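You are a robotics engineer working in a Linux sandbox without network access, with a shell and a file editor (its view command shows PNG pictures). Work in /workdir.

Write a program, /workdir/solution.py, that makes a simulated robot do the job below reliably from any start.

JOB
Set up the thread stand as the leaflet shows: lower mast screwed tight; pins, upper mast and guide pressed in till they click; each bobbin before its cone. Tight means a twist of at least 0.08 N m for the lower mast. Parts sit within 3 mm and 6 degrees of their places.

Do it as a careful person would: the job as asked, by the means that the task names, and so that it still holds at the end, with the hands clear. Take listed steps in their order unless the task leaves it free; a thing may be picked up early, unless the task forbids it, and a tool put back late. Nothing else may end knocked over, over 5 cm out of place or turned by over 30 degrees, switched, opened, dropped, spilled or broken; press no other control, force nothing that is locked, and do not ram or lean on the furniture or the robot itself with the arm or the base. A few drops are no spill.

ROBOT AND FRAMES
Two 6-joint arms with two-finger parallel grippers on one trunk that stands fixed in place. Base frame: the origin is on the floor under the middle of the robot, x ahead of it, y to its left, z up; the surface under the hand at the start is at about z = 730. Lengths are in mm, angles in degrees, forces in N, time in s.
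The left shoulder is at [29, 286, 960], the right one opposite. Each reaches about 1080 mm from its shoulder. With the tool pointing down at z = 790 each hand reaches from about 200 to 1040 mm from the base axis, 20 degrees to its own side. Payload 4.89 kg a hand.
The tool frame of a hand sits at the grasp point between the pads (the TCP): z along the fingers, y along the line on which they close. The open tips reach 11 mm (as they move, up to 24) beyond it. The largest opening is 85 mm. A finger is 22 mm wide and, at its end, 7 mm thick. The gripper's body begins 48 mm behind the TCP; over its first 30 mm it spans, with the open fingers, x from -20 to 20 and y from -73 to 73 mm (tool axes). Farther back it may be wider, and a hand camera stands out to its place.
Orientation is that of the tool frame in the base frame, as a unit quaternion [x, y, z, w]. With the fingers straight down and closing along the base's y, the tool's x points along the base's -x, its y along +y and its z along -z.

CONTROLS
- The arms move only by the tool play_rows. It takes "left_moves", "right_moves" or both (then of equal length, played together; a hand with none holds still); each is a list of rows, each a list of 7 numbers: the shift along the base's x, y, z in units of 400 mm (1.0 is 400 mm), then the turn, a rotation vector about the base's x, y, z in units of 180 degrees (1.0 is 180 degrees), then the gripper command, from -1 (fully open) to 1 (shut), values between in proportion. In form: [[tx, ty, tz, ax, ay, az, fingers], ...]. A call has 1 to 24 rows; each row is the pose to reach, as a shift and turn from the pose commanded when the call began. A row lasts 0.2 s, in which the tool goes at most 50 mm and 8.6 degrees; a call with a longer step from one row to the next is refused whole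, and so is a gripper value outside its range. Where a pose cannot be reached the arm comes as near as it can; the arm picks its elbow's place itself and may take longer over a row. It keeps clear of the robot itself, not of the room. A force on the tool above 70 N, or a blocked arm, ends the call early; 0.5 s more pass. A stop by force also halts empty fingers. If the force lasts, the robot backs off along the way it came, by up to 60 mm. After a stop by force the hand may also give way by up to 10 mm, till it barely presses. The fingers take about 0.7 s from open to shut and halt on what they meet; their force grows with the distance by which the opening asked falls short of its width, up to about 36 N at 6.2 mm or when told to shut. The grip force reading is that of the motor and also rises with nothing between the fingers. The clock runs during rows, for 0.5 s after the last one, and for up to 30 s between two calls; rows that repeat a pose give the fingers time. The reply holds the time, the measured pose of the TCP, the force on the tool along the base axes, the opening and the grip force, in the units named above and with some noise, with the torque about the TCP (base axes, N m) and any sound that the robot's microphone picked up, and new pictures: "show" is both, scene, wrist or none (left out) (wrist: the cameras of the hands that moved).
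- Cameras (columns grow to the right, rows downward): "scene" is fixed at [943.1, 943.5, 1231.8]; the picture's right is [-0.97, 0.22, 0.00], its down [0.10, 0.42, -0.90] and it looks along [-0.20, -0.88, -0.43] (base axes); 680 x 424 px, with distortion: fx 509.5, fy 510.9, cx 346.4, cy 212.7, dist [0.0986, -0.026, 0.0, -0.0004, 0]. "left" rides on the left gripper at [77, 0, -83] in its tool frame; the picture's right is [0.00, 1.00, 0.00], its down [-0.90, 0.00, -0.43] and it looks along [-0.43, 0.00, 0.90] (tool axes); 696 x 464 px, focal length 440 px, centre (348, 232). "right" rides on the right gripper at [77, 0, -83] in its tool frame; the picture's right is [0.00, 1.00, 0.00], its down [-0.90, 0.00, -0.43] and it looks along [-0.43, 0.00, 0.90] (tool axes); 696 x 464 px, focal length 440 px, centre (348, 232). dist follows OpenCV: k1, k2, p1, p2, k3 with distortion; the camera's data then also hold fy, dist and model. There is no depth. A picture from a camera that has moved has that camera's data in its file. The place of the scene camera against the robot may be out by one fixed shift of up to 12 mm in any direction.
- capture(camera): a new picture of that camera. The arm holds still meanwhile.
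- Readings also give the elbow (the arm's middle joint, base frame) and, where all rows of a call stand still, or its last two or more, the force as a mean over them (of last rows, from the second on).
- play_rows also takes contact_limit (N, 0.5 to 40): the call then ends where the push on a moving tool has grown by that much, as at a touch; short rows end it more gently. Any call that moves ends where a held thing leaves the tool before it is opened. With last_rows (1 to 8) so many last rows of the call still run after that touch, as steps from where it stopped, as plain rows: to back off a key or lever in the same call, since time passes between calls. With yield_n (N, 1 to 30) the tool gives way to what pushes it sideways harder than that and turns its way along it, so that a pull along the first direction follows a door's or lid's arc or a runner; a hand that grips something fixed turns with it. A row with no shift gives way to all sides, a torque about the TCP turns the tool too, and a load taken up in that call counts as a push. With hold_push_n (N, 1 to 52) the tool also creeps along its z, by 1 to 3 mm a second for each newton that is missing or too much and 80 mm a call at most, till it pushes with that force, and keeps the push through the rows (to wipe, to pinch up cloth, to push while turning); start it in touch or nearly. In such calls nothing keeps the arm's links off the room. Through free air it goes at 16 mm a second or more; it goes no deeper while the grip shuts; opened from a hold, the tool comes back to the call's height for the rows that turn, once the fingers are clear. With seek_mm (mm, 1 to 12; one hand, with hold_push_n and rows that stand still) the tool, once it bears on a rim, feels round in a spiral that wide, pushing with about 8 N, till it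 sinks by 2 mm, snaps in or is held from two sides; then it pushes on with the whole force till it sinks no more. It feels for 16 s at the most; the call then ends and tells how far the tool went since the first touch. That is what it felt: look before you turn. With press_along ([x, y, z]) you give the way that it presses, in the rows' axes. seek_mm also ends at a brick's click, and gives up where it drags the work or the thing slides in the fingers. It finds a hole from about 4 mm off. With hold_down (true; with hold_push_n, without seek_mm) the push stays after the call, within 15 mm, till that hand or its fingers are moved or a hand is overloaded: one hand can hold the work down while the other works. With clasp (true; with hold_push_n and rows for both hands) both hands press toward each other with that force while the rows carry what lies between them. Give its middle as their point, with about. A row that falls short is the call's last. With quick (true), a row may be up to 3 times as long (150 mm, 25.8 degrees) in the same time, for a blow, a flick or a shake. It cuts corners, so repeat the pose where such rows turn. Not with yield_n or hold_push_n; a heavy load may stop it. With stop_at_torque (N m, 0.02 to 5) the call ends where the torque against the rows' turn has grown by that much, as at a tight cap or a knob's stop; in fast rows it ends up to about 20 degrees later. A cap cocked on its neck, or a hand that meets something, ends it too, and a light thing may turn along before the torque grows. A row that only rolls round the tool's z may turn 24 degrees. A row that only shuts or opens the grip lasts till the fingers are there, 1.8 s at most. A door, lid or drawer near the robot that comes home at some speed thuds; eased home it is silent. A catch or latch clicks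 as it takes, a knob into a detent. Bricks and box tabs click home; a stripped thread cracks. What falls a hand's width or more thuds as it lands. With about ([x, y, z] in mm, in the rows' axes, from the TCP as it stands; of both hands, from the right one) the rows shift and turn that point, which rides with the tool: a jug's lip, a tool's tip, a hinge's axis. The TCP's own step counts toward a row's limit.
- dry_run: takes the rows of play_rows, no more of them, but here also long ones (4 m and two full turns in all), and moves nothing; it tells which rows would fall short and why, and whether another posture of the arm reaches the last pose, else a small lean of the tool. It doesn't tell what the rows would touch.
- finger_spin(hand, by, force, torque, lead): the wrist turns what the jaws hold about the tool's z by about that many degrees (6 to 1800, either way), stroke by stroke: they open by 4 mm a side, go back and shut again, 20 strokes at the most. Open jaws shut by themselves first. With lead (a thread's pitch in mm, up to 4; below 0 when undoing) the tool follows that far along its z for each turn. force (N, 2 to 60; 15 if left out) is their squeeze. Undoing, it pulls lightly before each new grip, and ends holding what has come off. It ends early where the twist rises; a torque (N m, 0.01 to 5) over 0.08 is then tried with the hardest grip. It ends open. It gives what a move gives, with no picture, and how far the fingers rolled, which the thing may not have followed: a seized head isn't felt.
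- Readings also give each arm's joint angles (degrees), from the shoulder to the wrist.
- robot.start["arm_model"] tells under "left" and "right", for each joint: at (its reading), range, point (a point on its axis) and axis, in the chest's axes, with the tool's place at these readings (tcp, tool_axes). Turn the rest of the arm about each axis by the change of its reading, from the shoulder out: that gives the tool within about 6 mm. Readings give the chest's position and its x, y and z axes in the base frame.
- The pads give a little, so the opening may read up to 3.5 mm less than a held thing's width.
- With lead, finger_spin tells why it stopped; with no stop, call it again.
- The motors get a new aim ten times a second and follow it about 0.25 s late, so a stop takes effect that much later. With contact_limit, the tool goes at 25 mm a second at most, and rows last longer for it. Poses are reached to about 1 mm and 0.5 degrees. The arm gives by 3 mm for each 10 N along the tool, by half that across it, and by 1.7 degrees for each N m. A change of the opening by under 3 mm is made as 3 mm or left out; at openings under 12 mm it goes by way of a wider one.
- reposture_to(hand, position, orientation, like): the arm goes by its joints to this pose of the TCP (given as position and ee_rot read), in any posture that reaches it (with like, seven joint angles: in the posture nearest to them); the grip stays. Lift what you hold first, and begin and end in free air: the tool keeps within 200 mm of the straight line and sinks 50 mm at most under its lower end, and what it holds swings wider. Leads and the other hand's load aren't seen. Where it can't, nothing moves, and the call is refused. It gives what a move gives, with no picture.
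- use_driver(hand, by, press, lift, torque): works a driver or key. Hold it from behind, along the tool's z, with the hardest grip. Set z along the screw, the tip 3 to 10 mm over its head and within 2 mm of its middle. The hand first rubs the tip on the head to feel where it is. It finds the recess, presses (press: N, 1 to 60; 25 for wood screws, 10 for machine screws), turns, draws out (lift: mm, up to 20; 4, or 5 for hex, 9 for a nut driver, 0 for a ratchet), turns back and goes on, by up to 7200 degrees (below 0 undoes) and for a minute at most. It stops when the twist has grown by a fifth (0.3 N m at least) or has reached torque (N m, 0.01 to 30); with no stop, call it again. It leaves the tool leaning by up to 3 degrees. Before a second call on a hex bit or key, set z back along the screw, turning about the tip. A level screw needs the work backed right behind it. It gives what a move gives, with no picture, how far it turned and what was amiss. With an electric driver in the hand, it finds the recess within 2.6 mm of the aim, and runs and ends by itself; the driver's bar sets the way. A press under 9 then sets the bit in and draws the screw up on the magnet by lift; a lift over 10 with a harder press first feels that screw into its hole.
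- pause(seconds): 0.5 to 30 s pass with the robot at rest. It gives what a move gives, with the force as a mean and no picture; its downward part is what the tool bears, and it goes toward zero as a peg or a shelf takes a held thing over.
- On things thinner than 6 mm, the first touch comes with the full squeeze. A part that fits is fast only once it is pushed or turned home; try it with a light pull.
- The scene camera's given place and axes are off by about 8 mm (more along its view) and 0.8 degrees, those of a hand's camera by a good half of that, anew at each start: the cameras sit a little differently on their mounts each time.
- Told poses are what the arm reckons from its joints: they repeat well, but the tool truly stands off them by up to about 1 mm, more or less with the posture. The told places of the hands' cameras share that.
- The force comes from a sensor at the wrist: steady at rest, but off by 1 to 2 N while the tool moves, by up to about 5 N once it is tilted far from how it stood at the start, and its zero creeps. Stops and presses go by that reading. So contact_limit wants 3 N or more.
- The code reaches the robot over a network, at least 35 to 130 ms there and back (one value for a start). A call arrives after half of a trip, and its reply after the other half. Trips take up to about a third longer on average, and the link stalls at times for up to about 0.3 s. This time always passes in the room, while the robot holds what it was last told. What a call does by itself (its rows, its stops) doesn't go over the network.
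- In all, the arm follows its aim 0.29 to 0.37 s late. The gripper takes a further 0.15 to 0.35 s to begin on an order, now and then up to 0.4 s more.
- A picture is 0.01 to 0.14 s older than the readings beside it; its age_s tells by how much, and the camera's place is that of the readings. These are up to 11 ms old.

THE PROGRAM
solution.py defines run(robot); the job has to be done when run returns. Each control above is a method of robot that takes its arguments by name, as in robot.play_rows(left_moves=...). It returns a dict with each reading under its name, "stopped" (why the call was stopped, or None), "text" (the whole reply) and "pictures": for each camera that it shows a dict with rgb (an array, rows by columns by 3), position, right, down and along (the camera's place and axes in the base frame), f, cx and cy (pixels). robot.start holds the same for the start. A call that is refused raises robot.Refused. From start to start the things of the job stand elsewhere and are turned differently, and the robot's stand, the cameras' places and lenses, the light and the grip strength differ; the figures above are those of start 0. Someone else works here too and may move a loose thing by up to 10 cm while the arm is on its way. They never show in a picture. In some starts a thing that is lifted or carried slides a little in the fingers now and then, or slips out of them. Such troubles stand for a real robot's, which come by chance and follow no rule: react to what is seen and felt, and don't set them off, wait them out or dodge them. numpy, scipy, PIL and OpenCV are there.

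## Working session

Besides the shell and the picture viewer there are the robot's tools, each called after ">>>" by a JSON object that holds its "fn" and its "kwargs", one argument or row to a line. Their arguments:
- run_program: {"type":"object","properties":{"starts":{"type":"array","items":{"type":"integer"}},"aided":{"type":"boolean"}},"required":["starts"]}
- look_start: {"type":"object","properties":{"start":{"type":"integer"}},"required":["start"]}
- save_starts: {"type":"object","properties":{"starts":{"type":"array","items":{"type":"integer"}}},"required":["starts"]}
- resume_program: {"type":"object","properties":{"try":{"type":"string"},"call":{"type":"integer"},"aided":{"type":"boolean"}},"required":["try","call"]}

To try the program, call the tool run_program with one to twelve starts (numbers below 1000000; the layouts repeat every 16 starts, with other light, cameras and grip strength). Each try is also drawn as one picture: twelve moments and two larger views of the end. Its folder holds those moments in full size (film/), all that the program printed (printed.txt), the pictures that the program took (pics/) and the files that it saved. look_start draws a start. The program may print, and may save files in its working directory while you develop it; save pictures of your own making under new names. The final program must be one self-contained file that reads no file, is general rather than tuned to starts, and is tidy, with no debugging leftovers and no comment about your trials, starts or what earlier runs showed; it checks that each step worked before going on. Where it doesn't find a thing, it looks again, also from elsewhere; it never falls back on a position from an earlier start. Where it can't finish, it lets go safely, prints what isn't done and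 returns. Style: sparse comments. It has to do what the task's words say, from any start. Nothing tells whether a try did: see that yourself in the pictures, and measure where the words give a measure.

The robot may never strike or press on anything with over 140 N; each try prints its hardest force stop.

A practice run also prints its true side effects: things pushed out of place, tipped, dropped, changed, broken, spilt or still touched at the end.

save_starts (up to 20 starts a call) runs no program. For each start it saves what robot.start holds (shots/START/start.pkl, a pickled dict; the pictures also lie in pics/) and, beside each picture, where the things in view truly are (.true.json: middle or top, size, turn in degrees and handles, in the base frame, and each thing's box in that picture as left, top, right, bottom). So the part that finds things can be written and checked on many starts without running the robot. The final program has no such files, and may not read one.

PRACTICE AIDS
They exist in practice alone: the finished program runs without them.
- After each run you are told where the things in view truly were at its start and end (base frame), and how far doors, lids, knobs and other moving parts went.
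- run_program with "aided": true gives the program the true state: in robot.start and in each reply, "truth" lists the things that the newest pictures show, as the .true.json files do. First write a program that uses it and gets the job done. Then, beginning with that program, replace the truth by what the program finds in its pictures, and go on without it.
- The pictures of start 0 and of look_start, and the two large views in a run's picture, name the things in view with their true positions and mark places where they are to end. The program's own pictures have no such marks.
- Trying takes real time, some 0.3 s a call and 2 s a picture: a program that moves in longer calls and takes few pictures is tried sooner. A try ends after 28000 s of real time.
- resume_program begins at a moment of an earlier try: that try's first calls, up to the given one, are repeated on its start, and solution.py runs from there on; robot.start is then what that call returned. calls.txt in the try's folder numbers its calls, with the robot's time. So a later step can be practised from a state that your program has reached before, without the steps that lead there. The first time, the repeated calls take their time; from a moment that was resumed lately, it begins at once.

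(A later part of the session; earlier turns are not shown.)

>>> {"fn": "resume_program", "kwargs": {
  "try": "018_start56",
  "call": 113,
  "aided": true
}}

```text
start 56: the program ran to its end; ended at 418 s after 80 calls; force stops 0; side effects: ts red on the floor; picture: runs/019_start56/film.png
truly, at the start (base frame, mm): stand base middle [725.0, 53.0, 754.0], turned -135.0 degrees; cone holder middle [836.0, 199.0, 759.0], turned -135.0 degrees; red thread cone middle [682.0, -204.0, 786.0], turned -43.0 degrees; spool cap middle [498.0, -258.0, 749.0], turned 134.0 degrees; red wound bobbin middle [753.0, -138.0, 745.0], turned -179.0 degrees; cone holder middle [973.0, 225.0, 759.0], turned 108.0 degrees; cream thread cone middle [1040.0, 277.0, 786.0], turned -9.0 degrees; spool cap middle [680.0, 162.0, 749.0], turned 24.0 degrees; cream wound bobbin middle [731.0, -93.0, 745.0], turned -64.0 degrees; cone holder middle [770.0, 315.0, 756.0], turned 156.0 degrees; teal thread cone middle [908.0, 133.0, 786.0], turned 60.0 degrees; spool cap middle [437.0, -168.0, 749.0], turned -169.0 degrees; teal wound bobbin middle [824.0, -32.0, 745.0], turned -135.0 degrees; spool pin middle [1039.0, 169.0, 802.0], turned -135.0 degrees; spool pin middle [1001.0, 131.0, 802.0], turned -135.0 degrees; spool pin middle [962.0, 92.0, 802.0], turned -135.0 degrees
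truly, at the end (base frame, mm): stand base middle [725.0, 53.0, 754.0], turned -135.0 degrees; cone holder middle [610.0, -133.0, 759.0], turned -165.0 degrees; red thread cone middle [-113.0, -1016.0, 23.0], turned 126.0 degrees; spool cap middle [544.0, -11.0, 752.0], turned -169.0 degrees; red wound bobbin middle [893.0, 226.0, 745.0], turned -157.0 degrees; cone holder middle [959.0, 341.0, 759.0], turned 119.0 degrees; cream thread cone middle [1040.0, 277.0, 786.0], turned -9.0 degrees; spool cap middle [808.0, 184.0, 749.0], turned 27.0 degrees; cream wound bobbin middle [735.0, -176.0, 749.0], turned -173.0 degrees; cone holder middle [575.0, -9.0, 759.0], turned 128.0 degrees; teal thread cone middle [908.0, 133.0, 786.0], turned 60.0 degrees; spool cap middle [699.0, 34.0, 765.0], turned -130.0 degrees; teal wound bobbin middle [836.0, -37.0, 745.0], turned -134.0 degrees; spool pin middle [1040.0, 169.0, 802.0], turned -135.0 degrees; spool pin middle [893.0, 312.0, 802.0], turned -124.0 degrees; spool pin middle [652.0, -124.0, 743.0], turned -11.0 degrees
plan red cone left cost 0.4 tilt 10 tip 58.2 [v0 c2] close 0.83 [ 0.1 -0.1  0. ] 0.0 grip 41.6/43.3 37N
DROP red cone 90
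  !! 9 heard: thud, thud, thud
plan cone holder left cost 0.9 tilt 20 tip 22.5 [v1 c11] close 0.89 [ 0.5  0.1 -0.1] 0.0 grip 25.3/26.4 37N
DROP cone holder 90
  !! 17 heard: thud
plan cap left cost 0.1 tilt 0 tip 6.0 [v2 c21] close 0.89 [ 0.2 -0.6 -0.3] 0.0 grip 16.6/16.8 37N
DROP cap 90
  !! 27 heard: thud
plan cream bobbin left cost 0.6 tilt 0 tip 2.5 [v3 c30] close 0.90 [ 0.2 -0.   0. ] 0.0 grip 20.5/19.5 37N
DROP cream bobbin 90
  !! 36 heard: thud
plan guide left cost 0.1 tilt 0 tip 5.0 [v4 c39] close 0.79 [ 0.2 -0.  -0.6] 0.1 grip 16.0/16.4 37N
DROP guide 200
  !! 45 heard: thud
 [v5 c48] [v6 c51] [v7 c53] [v8 c55] [v9 c57] [v10 c59] [v11 c61] [v12 c63] [v13 c65] [v14 c67] [v15 c69] [v16 c71] [v17 c73] [v18 c75] [v19 c77] [v20 c79]real 134 s, cpu 5 s
```

```bash
cd /workdir && ls && wc -l src/*.py && ls runs dev
```

```text
dev
pics
runs
shots
solution.py
src
start0
   74 src/10_geometry.py
  193 src/20_shapes.py
  184 src/30_arm.py
  105 src/40_room.py
  241 src/50_vision.py
  231 src/60_job.py
  387 src/70_job.py
 1415 total
dev:
build.sh
cal0.py
calls.py
det1.py
det2.py
e1.py
e2.py
e3.py
layouts.pkl
meas.py
mk_drop2.py
mklay.py
mock.py
mont.py
off.py
rec.py
resume.py
sum.py
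t_back.py
t_drop.py
t_settle.py
xlib.py

runs:
002_start0
004_start0
005_start0
006_start0
007_start13
007_start4
008_start1
008_start13
009_start1
010_start32
010_start34
010_start35
010_start37
010_start38
010_start40
010_start42
010_start43
010_start44
010_start47
011_start0
012_start0
013_start0
014_start0
015_start1
016_start13
017_start49
018_start54
018_start56
019_start56
```

```bash
cd /workdir && cat src/00* src/10_geometry.py src/20_shapes.py src/30_arm.py
```

```text
"""Sets up the thread stand in the leaflet's order, by sight (hand cameras), touch and sound.

Lengths are in mm and angles in degrees. Poses are 4 x 4 matrices. The stand's frame lies on top of
its base, x along the row of pins and y towards the mast. A part's frame lies at its foot, z up.
"""
from dataclasses import dataclass

import cv2
import numpy as np
from numpy.linalg import inv, norm
from scipy.spatial.transform import Rotation

X, Y, Z = np.eye(3)


def unit(v):
    return v / np.maximum(norm(v, axis=-1, keepdims=True), 1e-9)


def pose(place=(0, 0, 0), axes=np.eye(3)):
    T = np.eye(4)
    T[:3, :3], T[:3, 3] = axes, place
    return T


def shift(x=0, y=0, z=0):
    return pose((x, y, z))


def turn(axis, degrees):
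    return pose(axes=Rotation.from_rotvec(np.radians(degrees) * np.asarray(axis)).as_matrix())


def moved(T, by):
    return pose(T[:3, 3] + by, T[:3, :3])


def twisted(T, twist):
    """T shifted by twist[:3] and turned about its own origin by twist[3:] (radians)."""
    return pose(T[:3, 3] + twist[:3], Rotation.from_rotvec(twist[3:]).as_matrix() @ T[:3, :3])


def twist_between(A, B):
    return np.r_[B[:3, 3] - A[:3, 3], Rotation.from_matrix(B[:3, :3] @ A[:3, :3].T).as_rotvec()]


def apply(T, points):
    return np.asarray(points, float) @ T[:3, :3].T + T[:3, 3]


def angle(a, b):
    return np.degrees(np.arctan2(norm(np.cross(a, b)), np.dot(a, b)))


def heading(v):
    return np.degrees(np.arctan2(v[1], v[0]))


def wrap(degrees):
    return (degrees + 180) % 360 - 180


def aligned(T, axis):
    """T turned the shortest way so that its z lies along axis."""
    return twisted(T, np.r_[0, 0, 0, unit(np.cross(T[:3, 2], axis)) * np.radians(angle(T[:3, 2], axis))])


def grid(*axes):
    return np.stack(np.meshgrid(*axes, indexing="ij"), -1).reshape(-1, len(axes)).astype(float)


SPINS = np.array([turn(Z, spin) for spin in range(0, 360, 15)])


# ---------------------------------------------------------------- the parts

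class Turned:
    """A body of revolution. profile: (radius, height) from foot to top; rims: the circles that show as edges."""

    def __init__(self, profile, rims=(), place=np.eye(4)):
        self.radii, self.heights = np.array(profile, float).T
        self.rims, self.place, self.back = rims, place, inv(place)
        self.walls = [(a, b) for a, b in zip(profile, profile[1:]) if b[1] > a[1]]
        self.levels = np.concatenate([np.linspace(a[1] + 0.3, b[1] - 0.3, 4) for a, b in self.walls])

    def hides(self, points, eye):
        """Tries each line of sight at some levels and where it passes nearest to the axis."""
        points = apply(self.back, points)
        ray = apply(self.back, eye) - points + 1e-6
        nearest = -np.sum((points * ray)[:, :2], 1) / np.sum(ray[:, :2] ** 2, 1)
        f = np.clip(np.c_[nearest, (self.levels - points[:, 2:]) / ray[:, 2:]], 0, 1)
        x, y, z = points.T[..., None] + f * ray.T[..., None]
        inside = np.hypot(x, y) < np.interp(z, self.heights, self.radii, 0, 0) - 0.3
        return np.any(inside & (f * norm(ray, axis=1)[:, None] > 0.8), 1)

    def outline(self, eye):
        """Points on the rims and flanks as seen from eye, and the edges' directions there."""
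        eye = apply(inv(self.place), eye)
        near = unit(eye * [1, 1, 0] + 1e-6 * X)
        across = np.cross(Z, near)
        points, ways = [np.zeros((0, 3))], [np.zeros((0, 3))]
        for r, z in self.rims:
            t = np.linspace(0, 2 * np.pi, int(np.clip(3 * r, 16, 40)), endpoint=False)[:, None]
            points.append(z * Z + r * (np.cos(t) * near + np.sin(t) * across))
            ways.append(np.cos(t) * across - np.sin(t) * near)
        for (r0, z0), (r1, z1) in self.walls:
            cos = (r0 + (r1 - r0) * (eye[2] - z0) / (z1 - z0)) / max(eye @ near, 1e-3)
            count = int(min((z1 - z0) * unit(eye - z0 * Z) @ near / 2, 20))
            for side in (-1, 1) if count > 1 and abs(cos) < 0.9 else ():
                out = cos * near + side * np.sqrt(1 - cos ** 2) * across
                way = (z1 - z0) * Z + (r1 - r0) * out
                points.append(z0 * Z + r0 * out + np.linspace(0, 1, count + 2)[1:-1, None] * way)
                ways.append(np.tile(unit(way), (count, 1)))
        return apply(self.place, np.vstack(points)), np.vstack(ways) @ self.place[:3, :3].T

    def solids(self):
        for (r0, z0), (r1, z1) in self.walls:
            cuts = np.linspace(0, 1, 1 + max(1, int(np.ceil(abs(r1 - r0) / 2.5))))
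            for f0, f1 in zip(cuts, cuts[1:]):
                r = max(r0 + f0 * (r1 - r0), r0 + f1 * (r1 - r0))
                yield self.place @ shift(z=z0 + (f0 + f1) / 2 * (z1 - z0)), (r, 0, (f1 - f0) * (z1 - z0) / 2)


class Lines:
    """Flat rectangles (left, right, front, back) and circles (x, y, radius) in the plane z = 0."""

    def __init__(self, rectangles=(), circles=(), spacing=6):
        points, ways = [], []
        for x0, x1, y0, y1 in rectangles:
            for way, line in ((X, grid(np.arange(x0 + 12, x1 - 11, spacing), [y0, y1], [0])),
                              (Y, grid([x0, x1], np.arange(y0 + 12, y1 - 11, spacing), [0]))):
                points.append(line)
                ways.append(np.tile(way, (len(line), 1)))
        t = np.linspace(0, 2 * np.pi, 20, endpoint=False)[:, None]
        for x, y, r in circles:
            points.append([x, y, 0] + r * (np.cos(t) * X + np.sin(t) * Y))
            ways.append(np.cos(t) * Y - np.sin(t) * X)
        self.points, self.ways = np.vstack(points), np.vstack(ways)

    def outline(self, eye):
        return self.points, self.ways


class Shape:
    def __init__(self, *pieces):
        self.pieces = pieces
        self.solids = [solid for piece in pieces for solid in piece.solids()]
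        balls = []
        for place, (r, _, half) in self.solids:
            ring = [(0, 0)] if r < 8 else [(r - 3) * turn(Z, a)[:2, 0] for a in range(0, 360, 45)]
            for z in np.linspace(-half, half, 2 + int(half / 5)) * max(0, 1 - 3 / half):
                balls += [[*apply(place, [x, y, z]), min(r, 3)] for x, y in ring]
        self.balls = np.array(balls)
        self.middle = self.balls[:, :3].mean(0)
        self.size = norm(self.balls[:, :3] - self.middle, axis=1).max() + 3
        self.top = pieces[0].heights[-1]

    def balls_at(self, T):
        return np.c_[apply(T, self.balls[:, :3]), self.balls[:, 3]]

    def outline(self, eye):
        points, ways = map(np.vstack, zip(*(piece.outline(eye) for piece in self.pieces)))
        shown = ~np.any([piece.hides(points, eye) for piece in self.pieces], 0)
        return points[shown], ways[shown]


def in_sight(points, eye, things):
    """Which of the points none of the things (shape, pose) hides."""
    shown, rays = np.ones(len(points), bool), unit(points - eye)
    for shape, T in things:
        if len(points) and norm(np.cross(rays, apply(T, shape.middle) - eye), axis=1).min() < shape.size:
            back = inv(T)
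            for piece in shape.pieces:
                shown &= ~piece.hides(apply(back, points), apply(back, eye))
    return shown


def solids_of(things):
    return [(T @ place, half) for shape, T in things for place, half in shape.solids]


def box(x0, x1, y0, y1, z0, z1, frame=np.eye(4)):
    """A solid is a pose and half sizes; a half size of zero in y makes it a cylinder."""
    return frame @ shift((x0 + x1) / 2, (y0 + y1) / 2, (z0 + z1) / 2), ((x1 - x0) / 2, (y1 - y0) / 2, (z1 - z0) / 2)


ROW, STUD_Y, PEG_Y = (-80, 0, 80), 54, -52
BASE_HEIGHT, MAT_HEIGHT, TABLE_Z = 16, 8.5, 730
BASE_GILDING = Lines([(-117.5, 117.5, -67.5, 67.5)], [(x, 0, 8.25) for x in ROW])
MAT_EDGES = Lines([(-422, 422, -157, 157)], spacing=12)
STUD = Shape(Turned([(4, 0), (4, 13.5)], [(3.3, 13.5)]))
PEG = Shape(Turned([(2.7, 0), (2.7, 15)], [(2.3, 15)]))
CUP = Shape(Turned([(11, 0), (11, 19)], [(11, 19)]))
RED, CREAM, TEAL = (-0.55, 0.9, -0.18), (0.45, 0.16, -0.25), (0.1, -0.43, -0.15)
WHITE, BLACK, STEEL = (0.5, 0.12, -0.15), (-0.75, 0.18, -0.15), (0, 0.16, -0.12)


@dataclass(eq=False)
class Kind:
    name: str
    shape: Shape
    colour: tuple       # log green, log red/green and log blue/green, less those of the mat
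    hold: float         # the height on its axis at which it is gripped
    depth: float        # how far the fingertips go beyond that
    lying: float        # its tilt when it lies on its side
    travel: float       # how far it slides from first touch to its seat
    click: float = 0    # the push that snaps it in, if it snaps
    rack: Shape = None  # what it is stored in or on
    thread: float = 0   # how much of the travel is made by screwing

    @property
    def width(self):
        body = self.shape.pieces[0]
        return 2 * np.interp(self.hold - self.depth, body.heights, body.radii)


@dataclass(eq=False)
class Part:
    kind: Kind
    pose: np.ndarray = None     # None while it is held or missing
    seated: bool = False


@dataclass
class Load:
    part: Part
    inside: np.ndarray          # the part's pose in the tool frame
    width: float

    def balls(self):
        return self.part.kind.shape.balls_at(self.inside)


CONE = Shape(Turned([(23, 0), (27.3, 7), (18.4, 87), (8.6, 89), (8.6, 95)], [(18.4, 87), (8.6, 95), (5.7, 95)]))
BOBBIN = Shape(Turned([(9.75, 0), (9.75, 11.2)], [(9.75, 1), (9.75, 10.9), (4, 10.9)]))
LOWER_MAST = Kind("lower mast", Shape(Turned([(12.7, 0), (12.7, 16), (7, 16), (7, 100)], [(12.7, 0), (12.7, 16), (7, 16), (7, 100), (4.3, 100)])),
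                  STEEL, hold=82, depth=12, lying=94, travel=13.5, rack=STUD, thread=4)
PIN = Kind("pin", Shape(Turned([(4, 0), (4, 124.7), (2.7, 126)], [(3.9, 0.5), (4, 124.7), (2.7, 126)])),
           STEEL, hold=112, depth=10, lying=90, travel=12, click=21, rack=CUP)
HOLDER = Kind("cone holder", Shape(Turned([(24, 0), (24, 3), (15, 3), (11.5, 40)], [(24, 0), (24, 3), (4.1, 40)])),
              WHITE, hold=30, depth=8, lying=109, travel=114)
CONES = [Kind(f"{name} cone", CONE, colour, hold=70, depth=12, lying=96, travel=110)
         for name, colour in (("red", RED), ("cream", CREAM), ("teal", TEAL))]
CAP = Kind("cap", Shape(Turned([(14, 0), (14, 2.5), (8.4, 2.5), (8.4, 19), (4, 21)], [(14, 0), (14, 2.5), (8.4, 19)])),
           BLACK, hold=12, depth=6, lying=109, travel=15)
BOBBINS = [Kind(f"{name} bobbin", BOBBIN, colour, hold=6, depth=3.5, lying=90, travel=15)
           for name, colour in (("red", RED), ("cream", CREAM), ("teal", TEAL))]
UPPER_MAST = Kind("upper mast", Shape(Turned([(3.9, 0), (3.9, 20), (6.9, 20), (6.9, 32), (5, 32), (5, 104), (3.4, 104), (3.4, 115), (2.3, 116)],
                                             [(3.9, 1), (6.9, 20), (6.9, 32), (5, 32), (5, 104), (3.4, 115), (2.3, 116)])),
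                  STEEL, hold=90, depth=10, lying=92, travel=19, click=24, rack=CUP)
GUIDE = Kind("guide", Shape(Turned([(8.2, 0), (8.2, 16), (4, 18)], [(8.2, 16)]),
                            Turned([(1.5, 8), (1.5, 45)], place=shift(z=1.5) @ turn(X, 90)),
                            *[Turned([(1.5, 9), (1.5, 71)], place=shift(0, -54, 1.5) @ turn(Y, a)) for a in (90, -90)],
                            *[Turned([(8.8, 0), (8.8, 3)], [(8.8, 3), (4.2, 3)], shift(x, -54)) for x in ROW]),
             (0.3, 0.12, -0.12), hold=11, depth=6, lying=195, travel=12, click=30)

# The leaflet's steps: what goes where in the stand's frame.
STEPS = [(LOWER_MAST, (0, STUD_Y, 0)),
         *[(PIN, (x, 0, -12)) for x in ROW],
         *[(HOLDER, (x, 0, 0)) for x in ROW],
         *[(cone, (x, 0, 4)) for cone, x in zip(CONES, ROW)],
         *[(CAP, (x, 0, 99)) for x in ROW],
         *[(bobbin, (x, PEG_Y, 0)) for bobbin, x in zip(BOBBINS, ROW)],
         (UPPER_MAST, (0, STUD_Y, 81)),
         (GUIDE, (0, STUD_Y, 185))]


# ---------------------------------------------------------------- the robot

FINGERS_DOWN = turn(Y, 180)
CAMERA = shift(77.1, 0, -82.6) @ turn(Y, -25.4) @ turn(Z, 90)
WIDEST, PAD_HALF = 85, 11
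UPPER_ARM, FOREARM, WRIST_ASIDE, WRIST_LINK, WRIST_TO_TCP = 425, 392, 134, 100, 242
SHOULDERS = {"left": np.array([60., 420, 960]), "right": np.array([60., -420, 960])}
ROW_MM, ROW_DEGREES, CALL_ROWS = 42, 8, 24
GIVE = 0.53                   # mm for each newton
STAND_OFF, SPARE = 70, 16     # how far back the hand takes its last look, and how much wider than a part it opens


class Lost(Exception):
    """A step went wrong in a way that a fresh look may mend."""


def tool_turn(yaw, tilt):
    """Fingers down, then tilted forward (the camera sinks), then turned about the vertical."""
    return turn(Z, yaw) @ turn(Y, -tilt) @ FINGERS_DOWN


def fingertip(opening):
    """How far the tips stand beyond the TCP: they swing on 57 mm links."""
    return 24 - 57.15 * (1 - np.cos(np.arcsin(opening / 114.3 - 0.103)))


def hand_balls(opening):
    """Balls (x, y, z, radius) in the tool frame that fill the gripper and its camera."""
    y, z = opening / 2, fingertip(opening)
    finger = np.vstack([
        grid([-11, 0, 11], [y, y + 6.5], [z], [0]),
        grid([-7.5, 0, 7.5], [y + 3.5], z - np.arange(4, 36, 6), [3.5]),
        grid([-4, 4], [y + 7], z - np.arange(15, 46, 8), [6]),
        grid([-6, 6], [y + 22], [z - 48], [10]),
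        grid([-13, 0, 13], [y / 2 + 9], [z / 2 - 50], [7]),
        grid([-14, -7, 0, 7, 14], [0, 10, 20], [-54], [6]),
        grid([0], [0, 18, 36, 42 + y / 4], [-68, -88], [21]),
    ])
    flange = np.c_[37 * SPINS[::2, :2, 0], np.tile([-86, 8], (12, 1))]
    trunk = grid([0], [0], [-112, -140, -175, -210], [44])
    camera = [[45, 0, -112, 14], [62, 0, -102, 14], [82, 0, -94, 32]]
    return np.vstack([finger, finger * [1, -1, 1, 1], flange, trunk, camera])


def posture(side, poses):
    """For tool poses (n, 4, 4): how near each is to the arm's limits (1 or more: beyond them),
    the last joint's angle, and balls (n, k, 4) that fill the wrist and forearm."""
    mirror = np.array([1, 1 if side == "left" else -1, 1])
    tcp, x, z = (poses[:, :3, 3] - SHOULDERS[side]) * mirror, poses[:, :3, 0] * mirror, poses[:, :3, 2] * mirror
    wrist = tcp - WRIST_TO_TCP * z
    pan = np.arctan2(wrist[:, 1], wrist[:, 0]) + np.arcsin(np.minimum(WRIST_ASIDE / norm(wrist[:, :2], axis=1), 1))
    out = np.c_[np.cos(pan), np.sin(pan), 0 * pan]
    aside = np.cross(Z, out)
    link = unit(np.cross(z, aside))
    end = wrist - WRIST_LINK * link + WRIST_ASIDE * aside
    ahead, span = np.sum(end * out, 1), norm(end, axis=1)
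    bend = np.arccos(np.clip((span ** 2 - UPPER_ARM ** 2 - FOREARM ** 2) / (2 * UPPER_ARM * FOREARM), -1, 1))
    lift = np.arctan2(ahead, end[:, 2]) - np.arctan2(FOREARM * np.sin(bend), UPPER_ARM + FOREARM * np.cos(bend))
    roll = np.degrees(np.arctan2(np.sum(np.cross(link, x) * z, 1), -np.sum(link * x, 1)))
    strain = np.max([(span - 740) / 72, (260 - ahead) / 150, (abs(roll) - 150) / 21,
                     (abs(np.sum(z * aside, 1)) - 0.7) / 0.23, 0 * span], axis=0)
    elbow = UPPER_ARM * (np.sin(lift)[:, None] * out + np.cos(lift)[:, None] * Z)
    middles = [wrist, wrist + 30 * link, end - WRIST_ASIDE * aside, end - 65 * aside, end, end + 30 * aside]
    middles += [end + f * (elbow - end) for f in (0.2, 0.4, 0.6)]
    middles = np.stack(middles, 1) * mirror + SHOULDERS[side]
    return strain, roll, np.concatenate([middles, np.full(middles.shape[:2] + (1,), 52.)], 2)


def line(start, goal, extra_turn=0):
    """Closely spaced poses from start to goal; extra_turn sends the hand the other way round."""
    yaw = wrap(2 * np.degrees(np.arctan2(*Rotation.from_matrix(goal[:3, :3] @ start[:3, :3].T).as_quat()[2:])))
    rest = twist_between(start, pose(goal[:3, 3], turn(Z, -yaw)[:3, :3] @ goal[:3, :3]))
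    yaw = np.radians(yaw + extra_turn)
    f = np.linspace(0, 1, 2 + int(max(norm(rest[:3]) / 10, np.hypot(yaw, norm(rest[3:])) / 0.06)))[:, None]
    poses = np.tile(start, (len(f), 1, 1))
    poses[:, :3, :3] = (Rotation.from_rotvec(f * yaw * Z) * Rotation.from_rotvec(f * rest[3:])).as_matrix() @ start[:3, :3]
    poses[:, :3, 3] += f * rest[:3]
    return poses


def paced(path, step):
    """Poses for rows along a path (its start left out), easing in and out."""
    twists = [twist_between(A, B) for A, B in zip(path, path[1:])]
    effort = np.cumsum([0] + [max(norm(t[:3]) / step, np.degrees(norm(t[3:])) / ROW_DEGREES, 1e-6) for t in twists])
    pace = np.ones(int(np.ceil(effort[-1])))
    if len(pace) > 2:
        pace = np.r_[0.5, pace[1:], 0.5]
    spots = np.interp(np.cumsum(pace)[:-1] / pace.sum() * effort[-1], effort, np.arange(len(path)))
    return [twisted(path[int(s)], s % 1 * twists[int(s)]) for s in spots] + [path[-1]]


class Hand:
    def __init__(self, robot, side):
        self.robot, self.side = robot, side
        self.mount = np.eye(4)      # the camera's true pose in its told one
        self.bias = np.zeros(6)     # the tool's pose by the last picture, less that by the readings
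        self.calibrated = self.clicked = False
        self.load = None
        self.fingers = WIDEST
        self.note(robot.start)

    def note(self, reply, aim=None):
        """Takes in a reply. pose is where the tool is; aim is where it is told to be, and lies beyond in a push."""
        self.reply = reply
        self.clicked |= any(line.startswith("heard") and ("snap" in line or "click" in line) for line in reply["text"].splitlines())
        self.opening = reply[self.side + "_opening"]
        self.pose = twisted(pose(reply[self.side + "_position"], Rotation.from_quat(reply[self.side + "_ee_rot"]).as_matrix()), self.bias)
        self.aim = self.pose if aim is None or reply["stopped"] else aim
        return reply

    def play(self, poses, **options):
        """Plays the poses as rows. Returns why they were stopped, or None."""
        for first in range(0, len(poses), CALL_ROWS):
            chunk = poses[first:first + CALL_ROWS]
            rows = [[*(twist_between(self.aim, T) / np.repeat([400, np.pi], 3)).tolist(), 1 - 2 * self.fingers / WIDEST] for T in chunk]
            try:
                self.note(self.robot.play_rows(**{self.side + "_moves": rows}, **options), None if "hold_push_n" in options else chunk[-1])
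            except self.robot.Refused as refusal:
                raise Lost(f"a move was refused: {refusal}")
            if self.load and self.opening < self.load.width - 5:
                self.load = None
                raise Lost("it slipped out of the fingers")
            if self.reply["stopped"]:
                break
        return self.reply["stopped"]

    def follow(self, poses):
        """Moves through free air and lets the arm settle. If it meets something, it goes back a little."""
        trail = [self.aim] + poses
        stopped = self.play(poses + poses[-1:])
        if stopped:
            here = np.argmin([norm(twist_between(T, self.pose) * np.repeat([1, 200], 3)) for T in trail])
            self.play(paced(line(self.aim, trail[max(here - 2, 0)]), 15))
        if stopped or norm(self.pose[:3, 3] - poses[-1][:3, 3]) > 6:
            raise Lost(f"the {self.side} arm fell short of its pose ({stopped})")

    def move(self, goal, step=15):
        self.follow(paced(line(self.aim, goal), step))

    def feel(self, by, force, step=2.5, first=0):
        """Shifts the aim slowly by this much, after a first small jump. True if the tool met something on the way."""
        poses = paced(line(moved(self.aim, first), moved(self.aim, first + by)), step)
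        return bool(self.play(poses + poses[-1:], contact_limit=force))

    def push_down(self, way, force):
        """Lowers the tool by way and on, so that it pushes with this force on what stops it there or before."""
        self.feel((self.pose[2, 3] - self.aim[2, 3] - way - GIVE * force - 1) * Z, force, 1.5 if way < 20 else 5)

    def relax(self):
        if norm(self.aim[:3, 3] - self.pose[:3, 3]) > 2:
            self.play([moved(self.aim, self.pose[:3, 3] - self.aim[:3, 3])])

    def set_fingers(self, opening):
        self.fingers = float(min(opening, WIDEST))
        if opening:
            self.load = None
        if abs(self.fingers - self.opening) > 3:
            self.play([self.aim])

    def back_off(self):
        self.relax()
        if self.fingers < 1 < self.opening:
            self.set_fingers(self.opening + SPARE)
        self.move(self.aim @ shift(z=-STAND_OFF), 12)

    def load_pose(self):
        return self.pose @ self.load.inside

    def balls(self, poses, opening=None, load=None):
        """Balls (n, k, 4) that fill hand, load and forearm at these poses."""
        own = hand_balls(max(self.opening, self.fingers) if opening is None else opening)
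        if load is not None:
            own = np.vstack([own, load])
        middles = np.einsum("nij,kj->nki", poses[:, :3, :3], own[:, :3]) + poses[:, None, :3, 3]
        radii = np.broadcast_to(own[:, 3:], middles.shape[:2] + (1,))
        return np.concatenate([np.concatenate([middles, radii], 2), posture(self.side, poses)[2]], 1)

    def snap(self):
        view = View(self.robot.capture(camera=self.side)["pictures"][self.side], self)
        self.bias += twist_between(self.pose, view.tool)
        self.pose = self.aim = view.tool
        return view

cat: 'src/00*': No such file or directory
```

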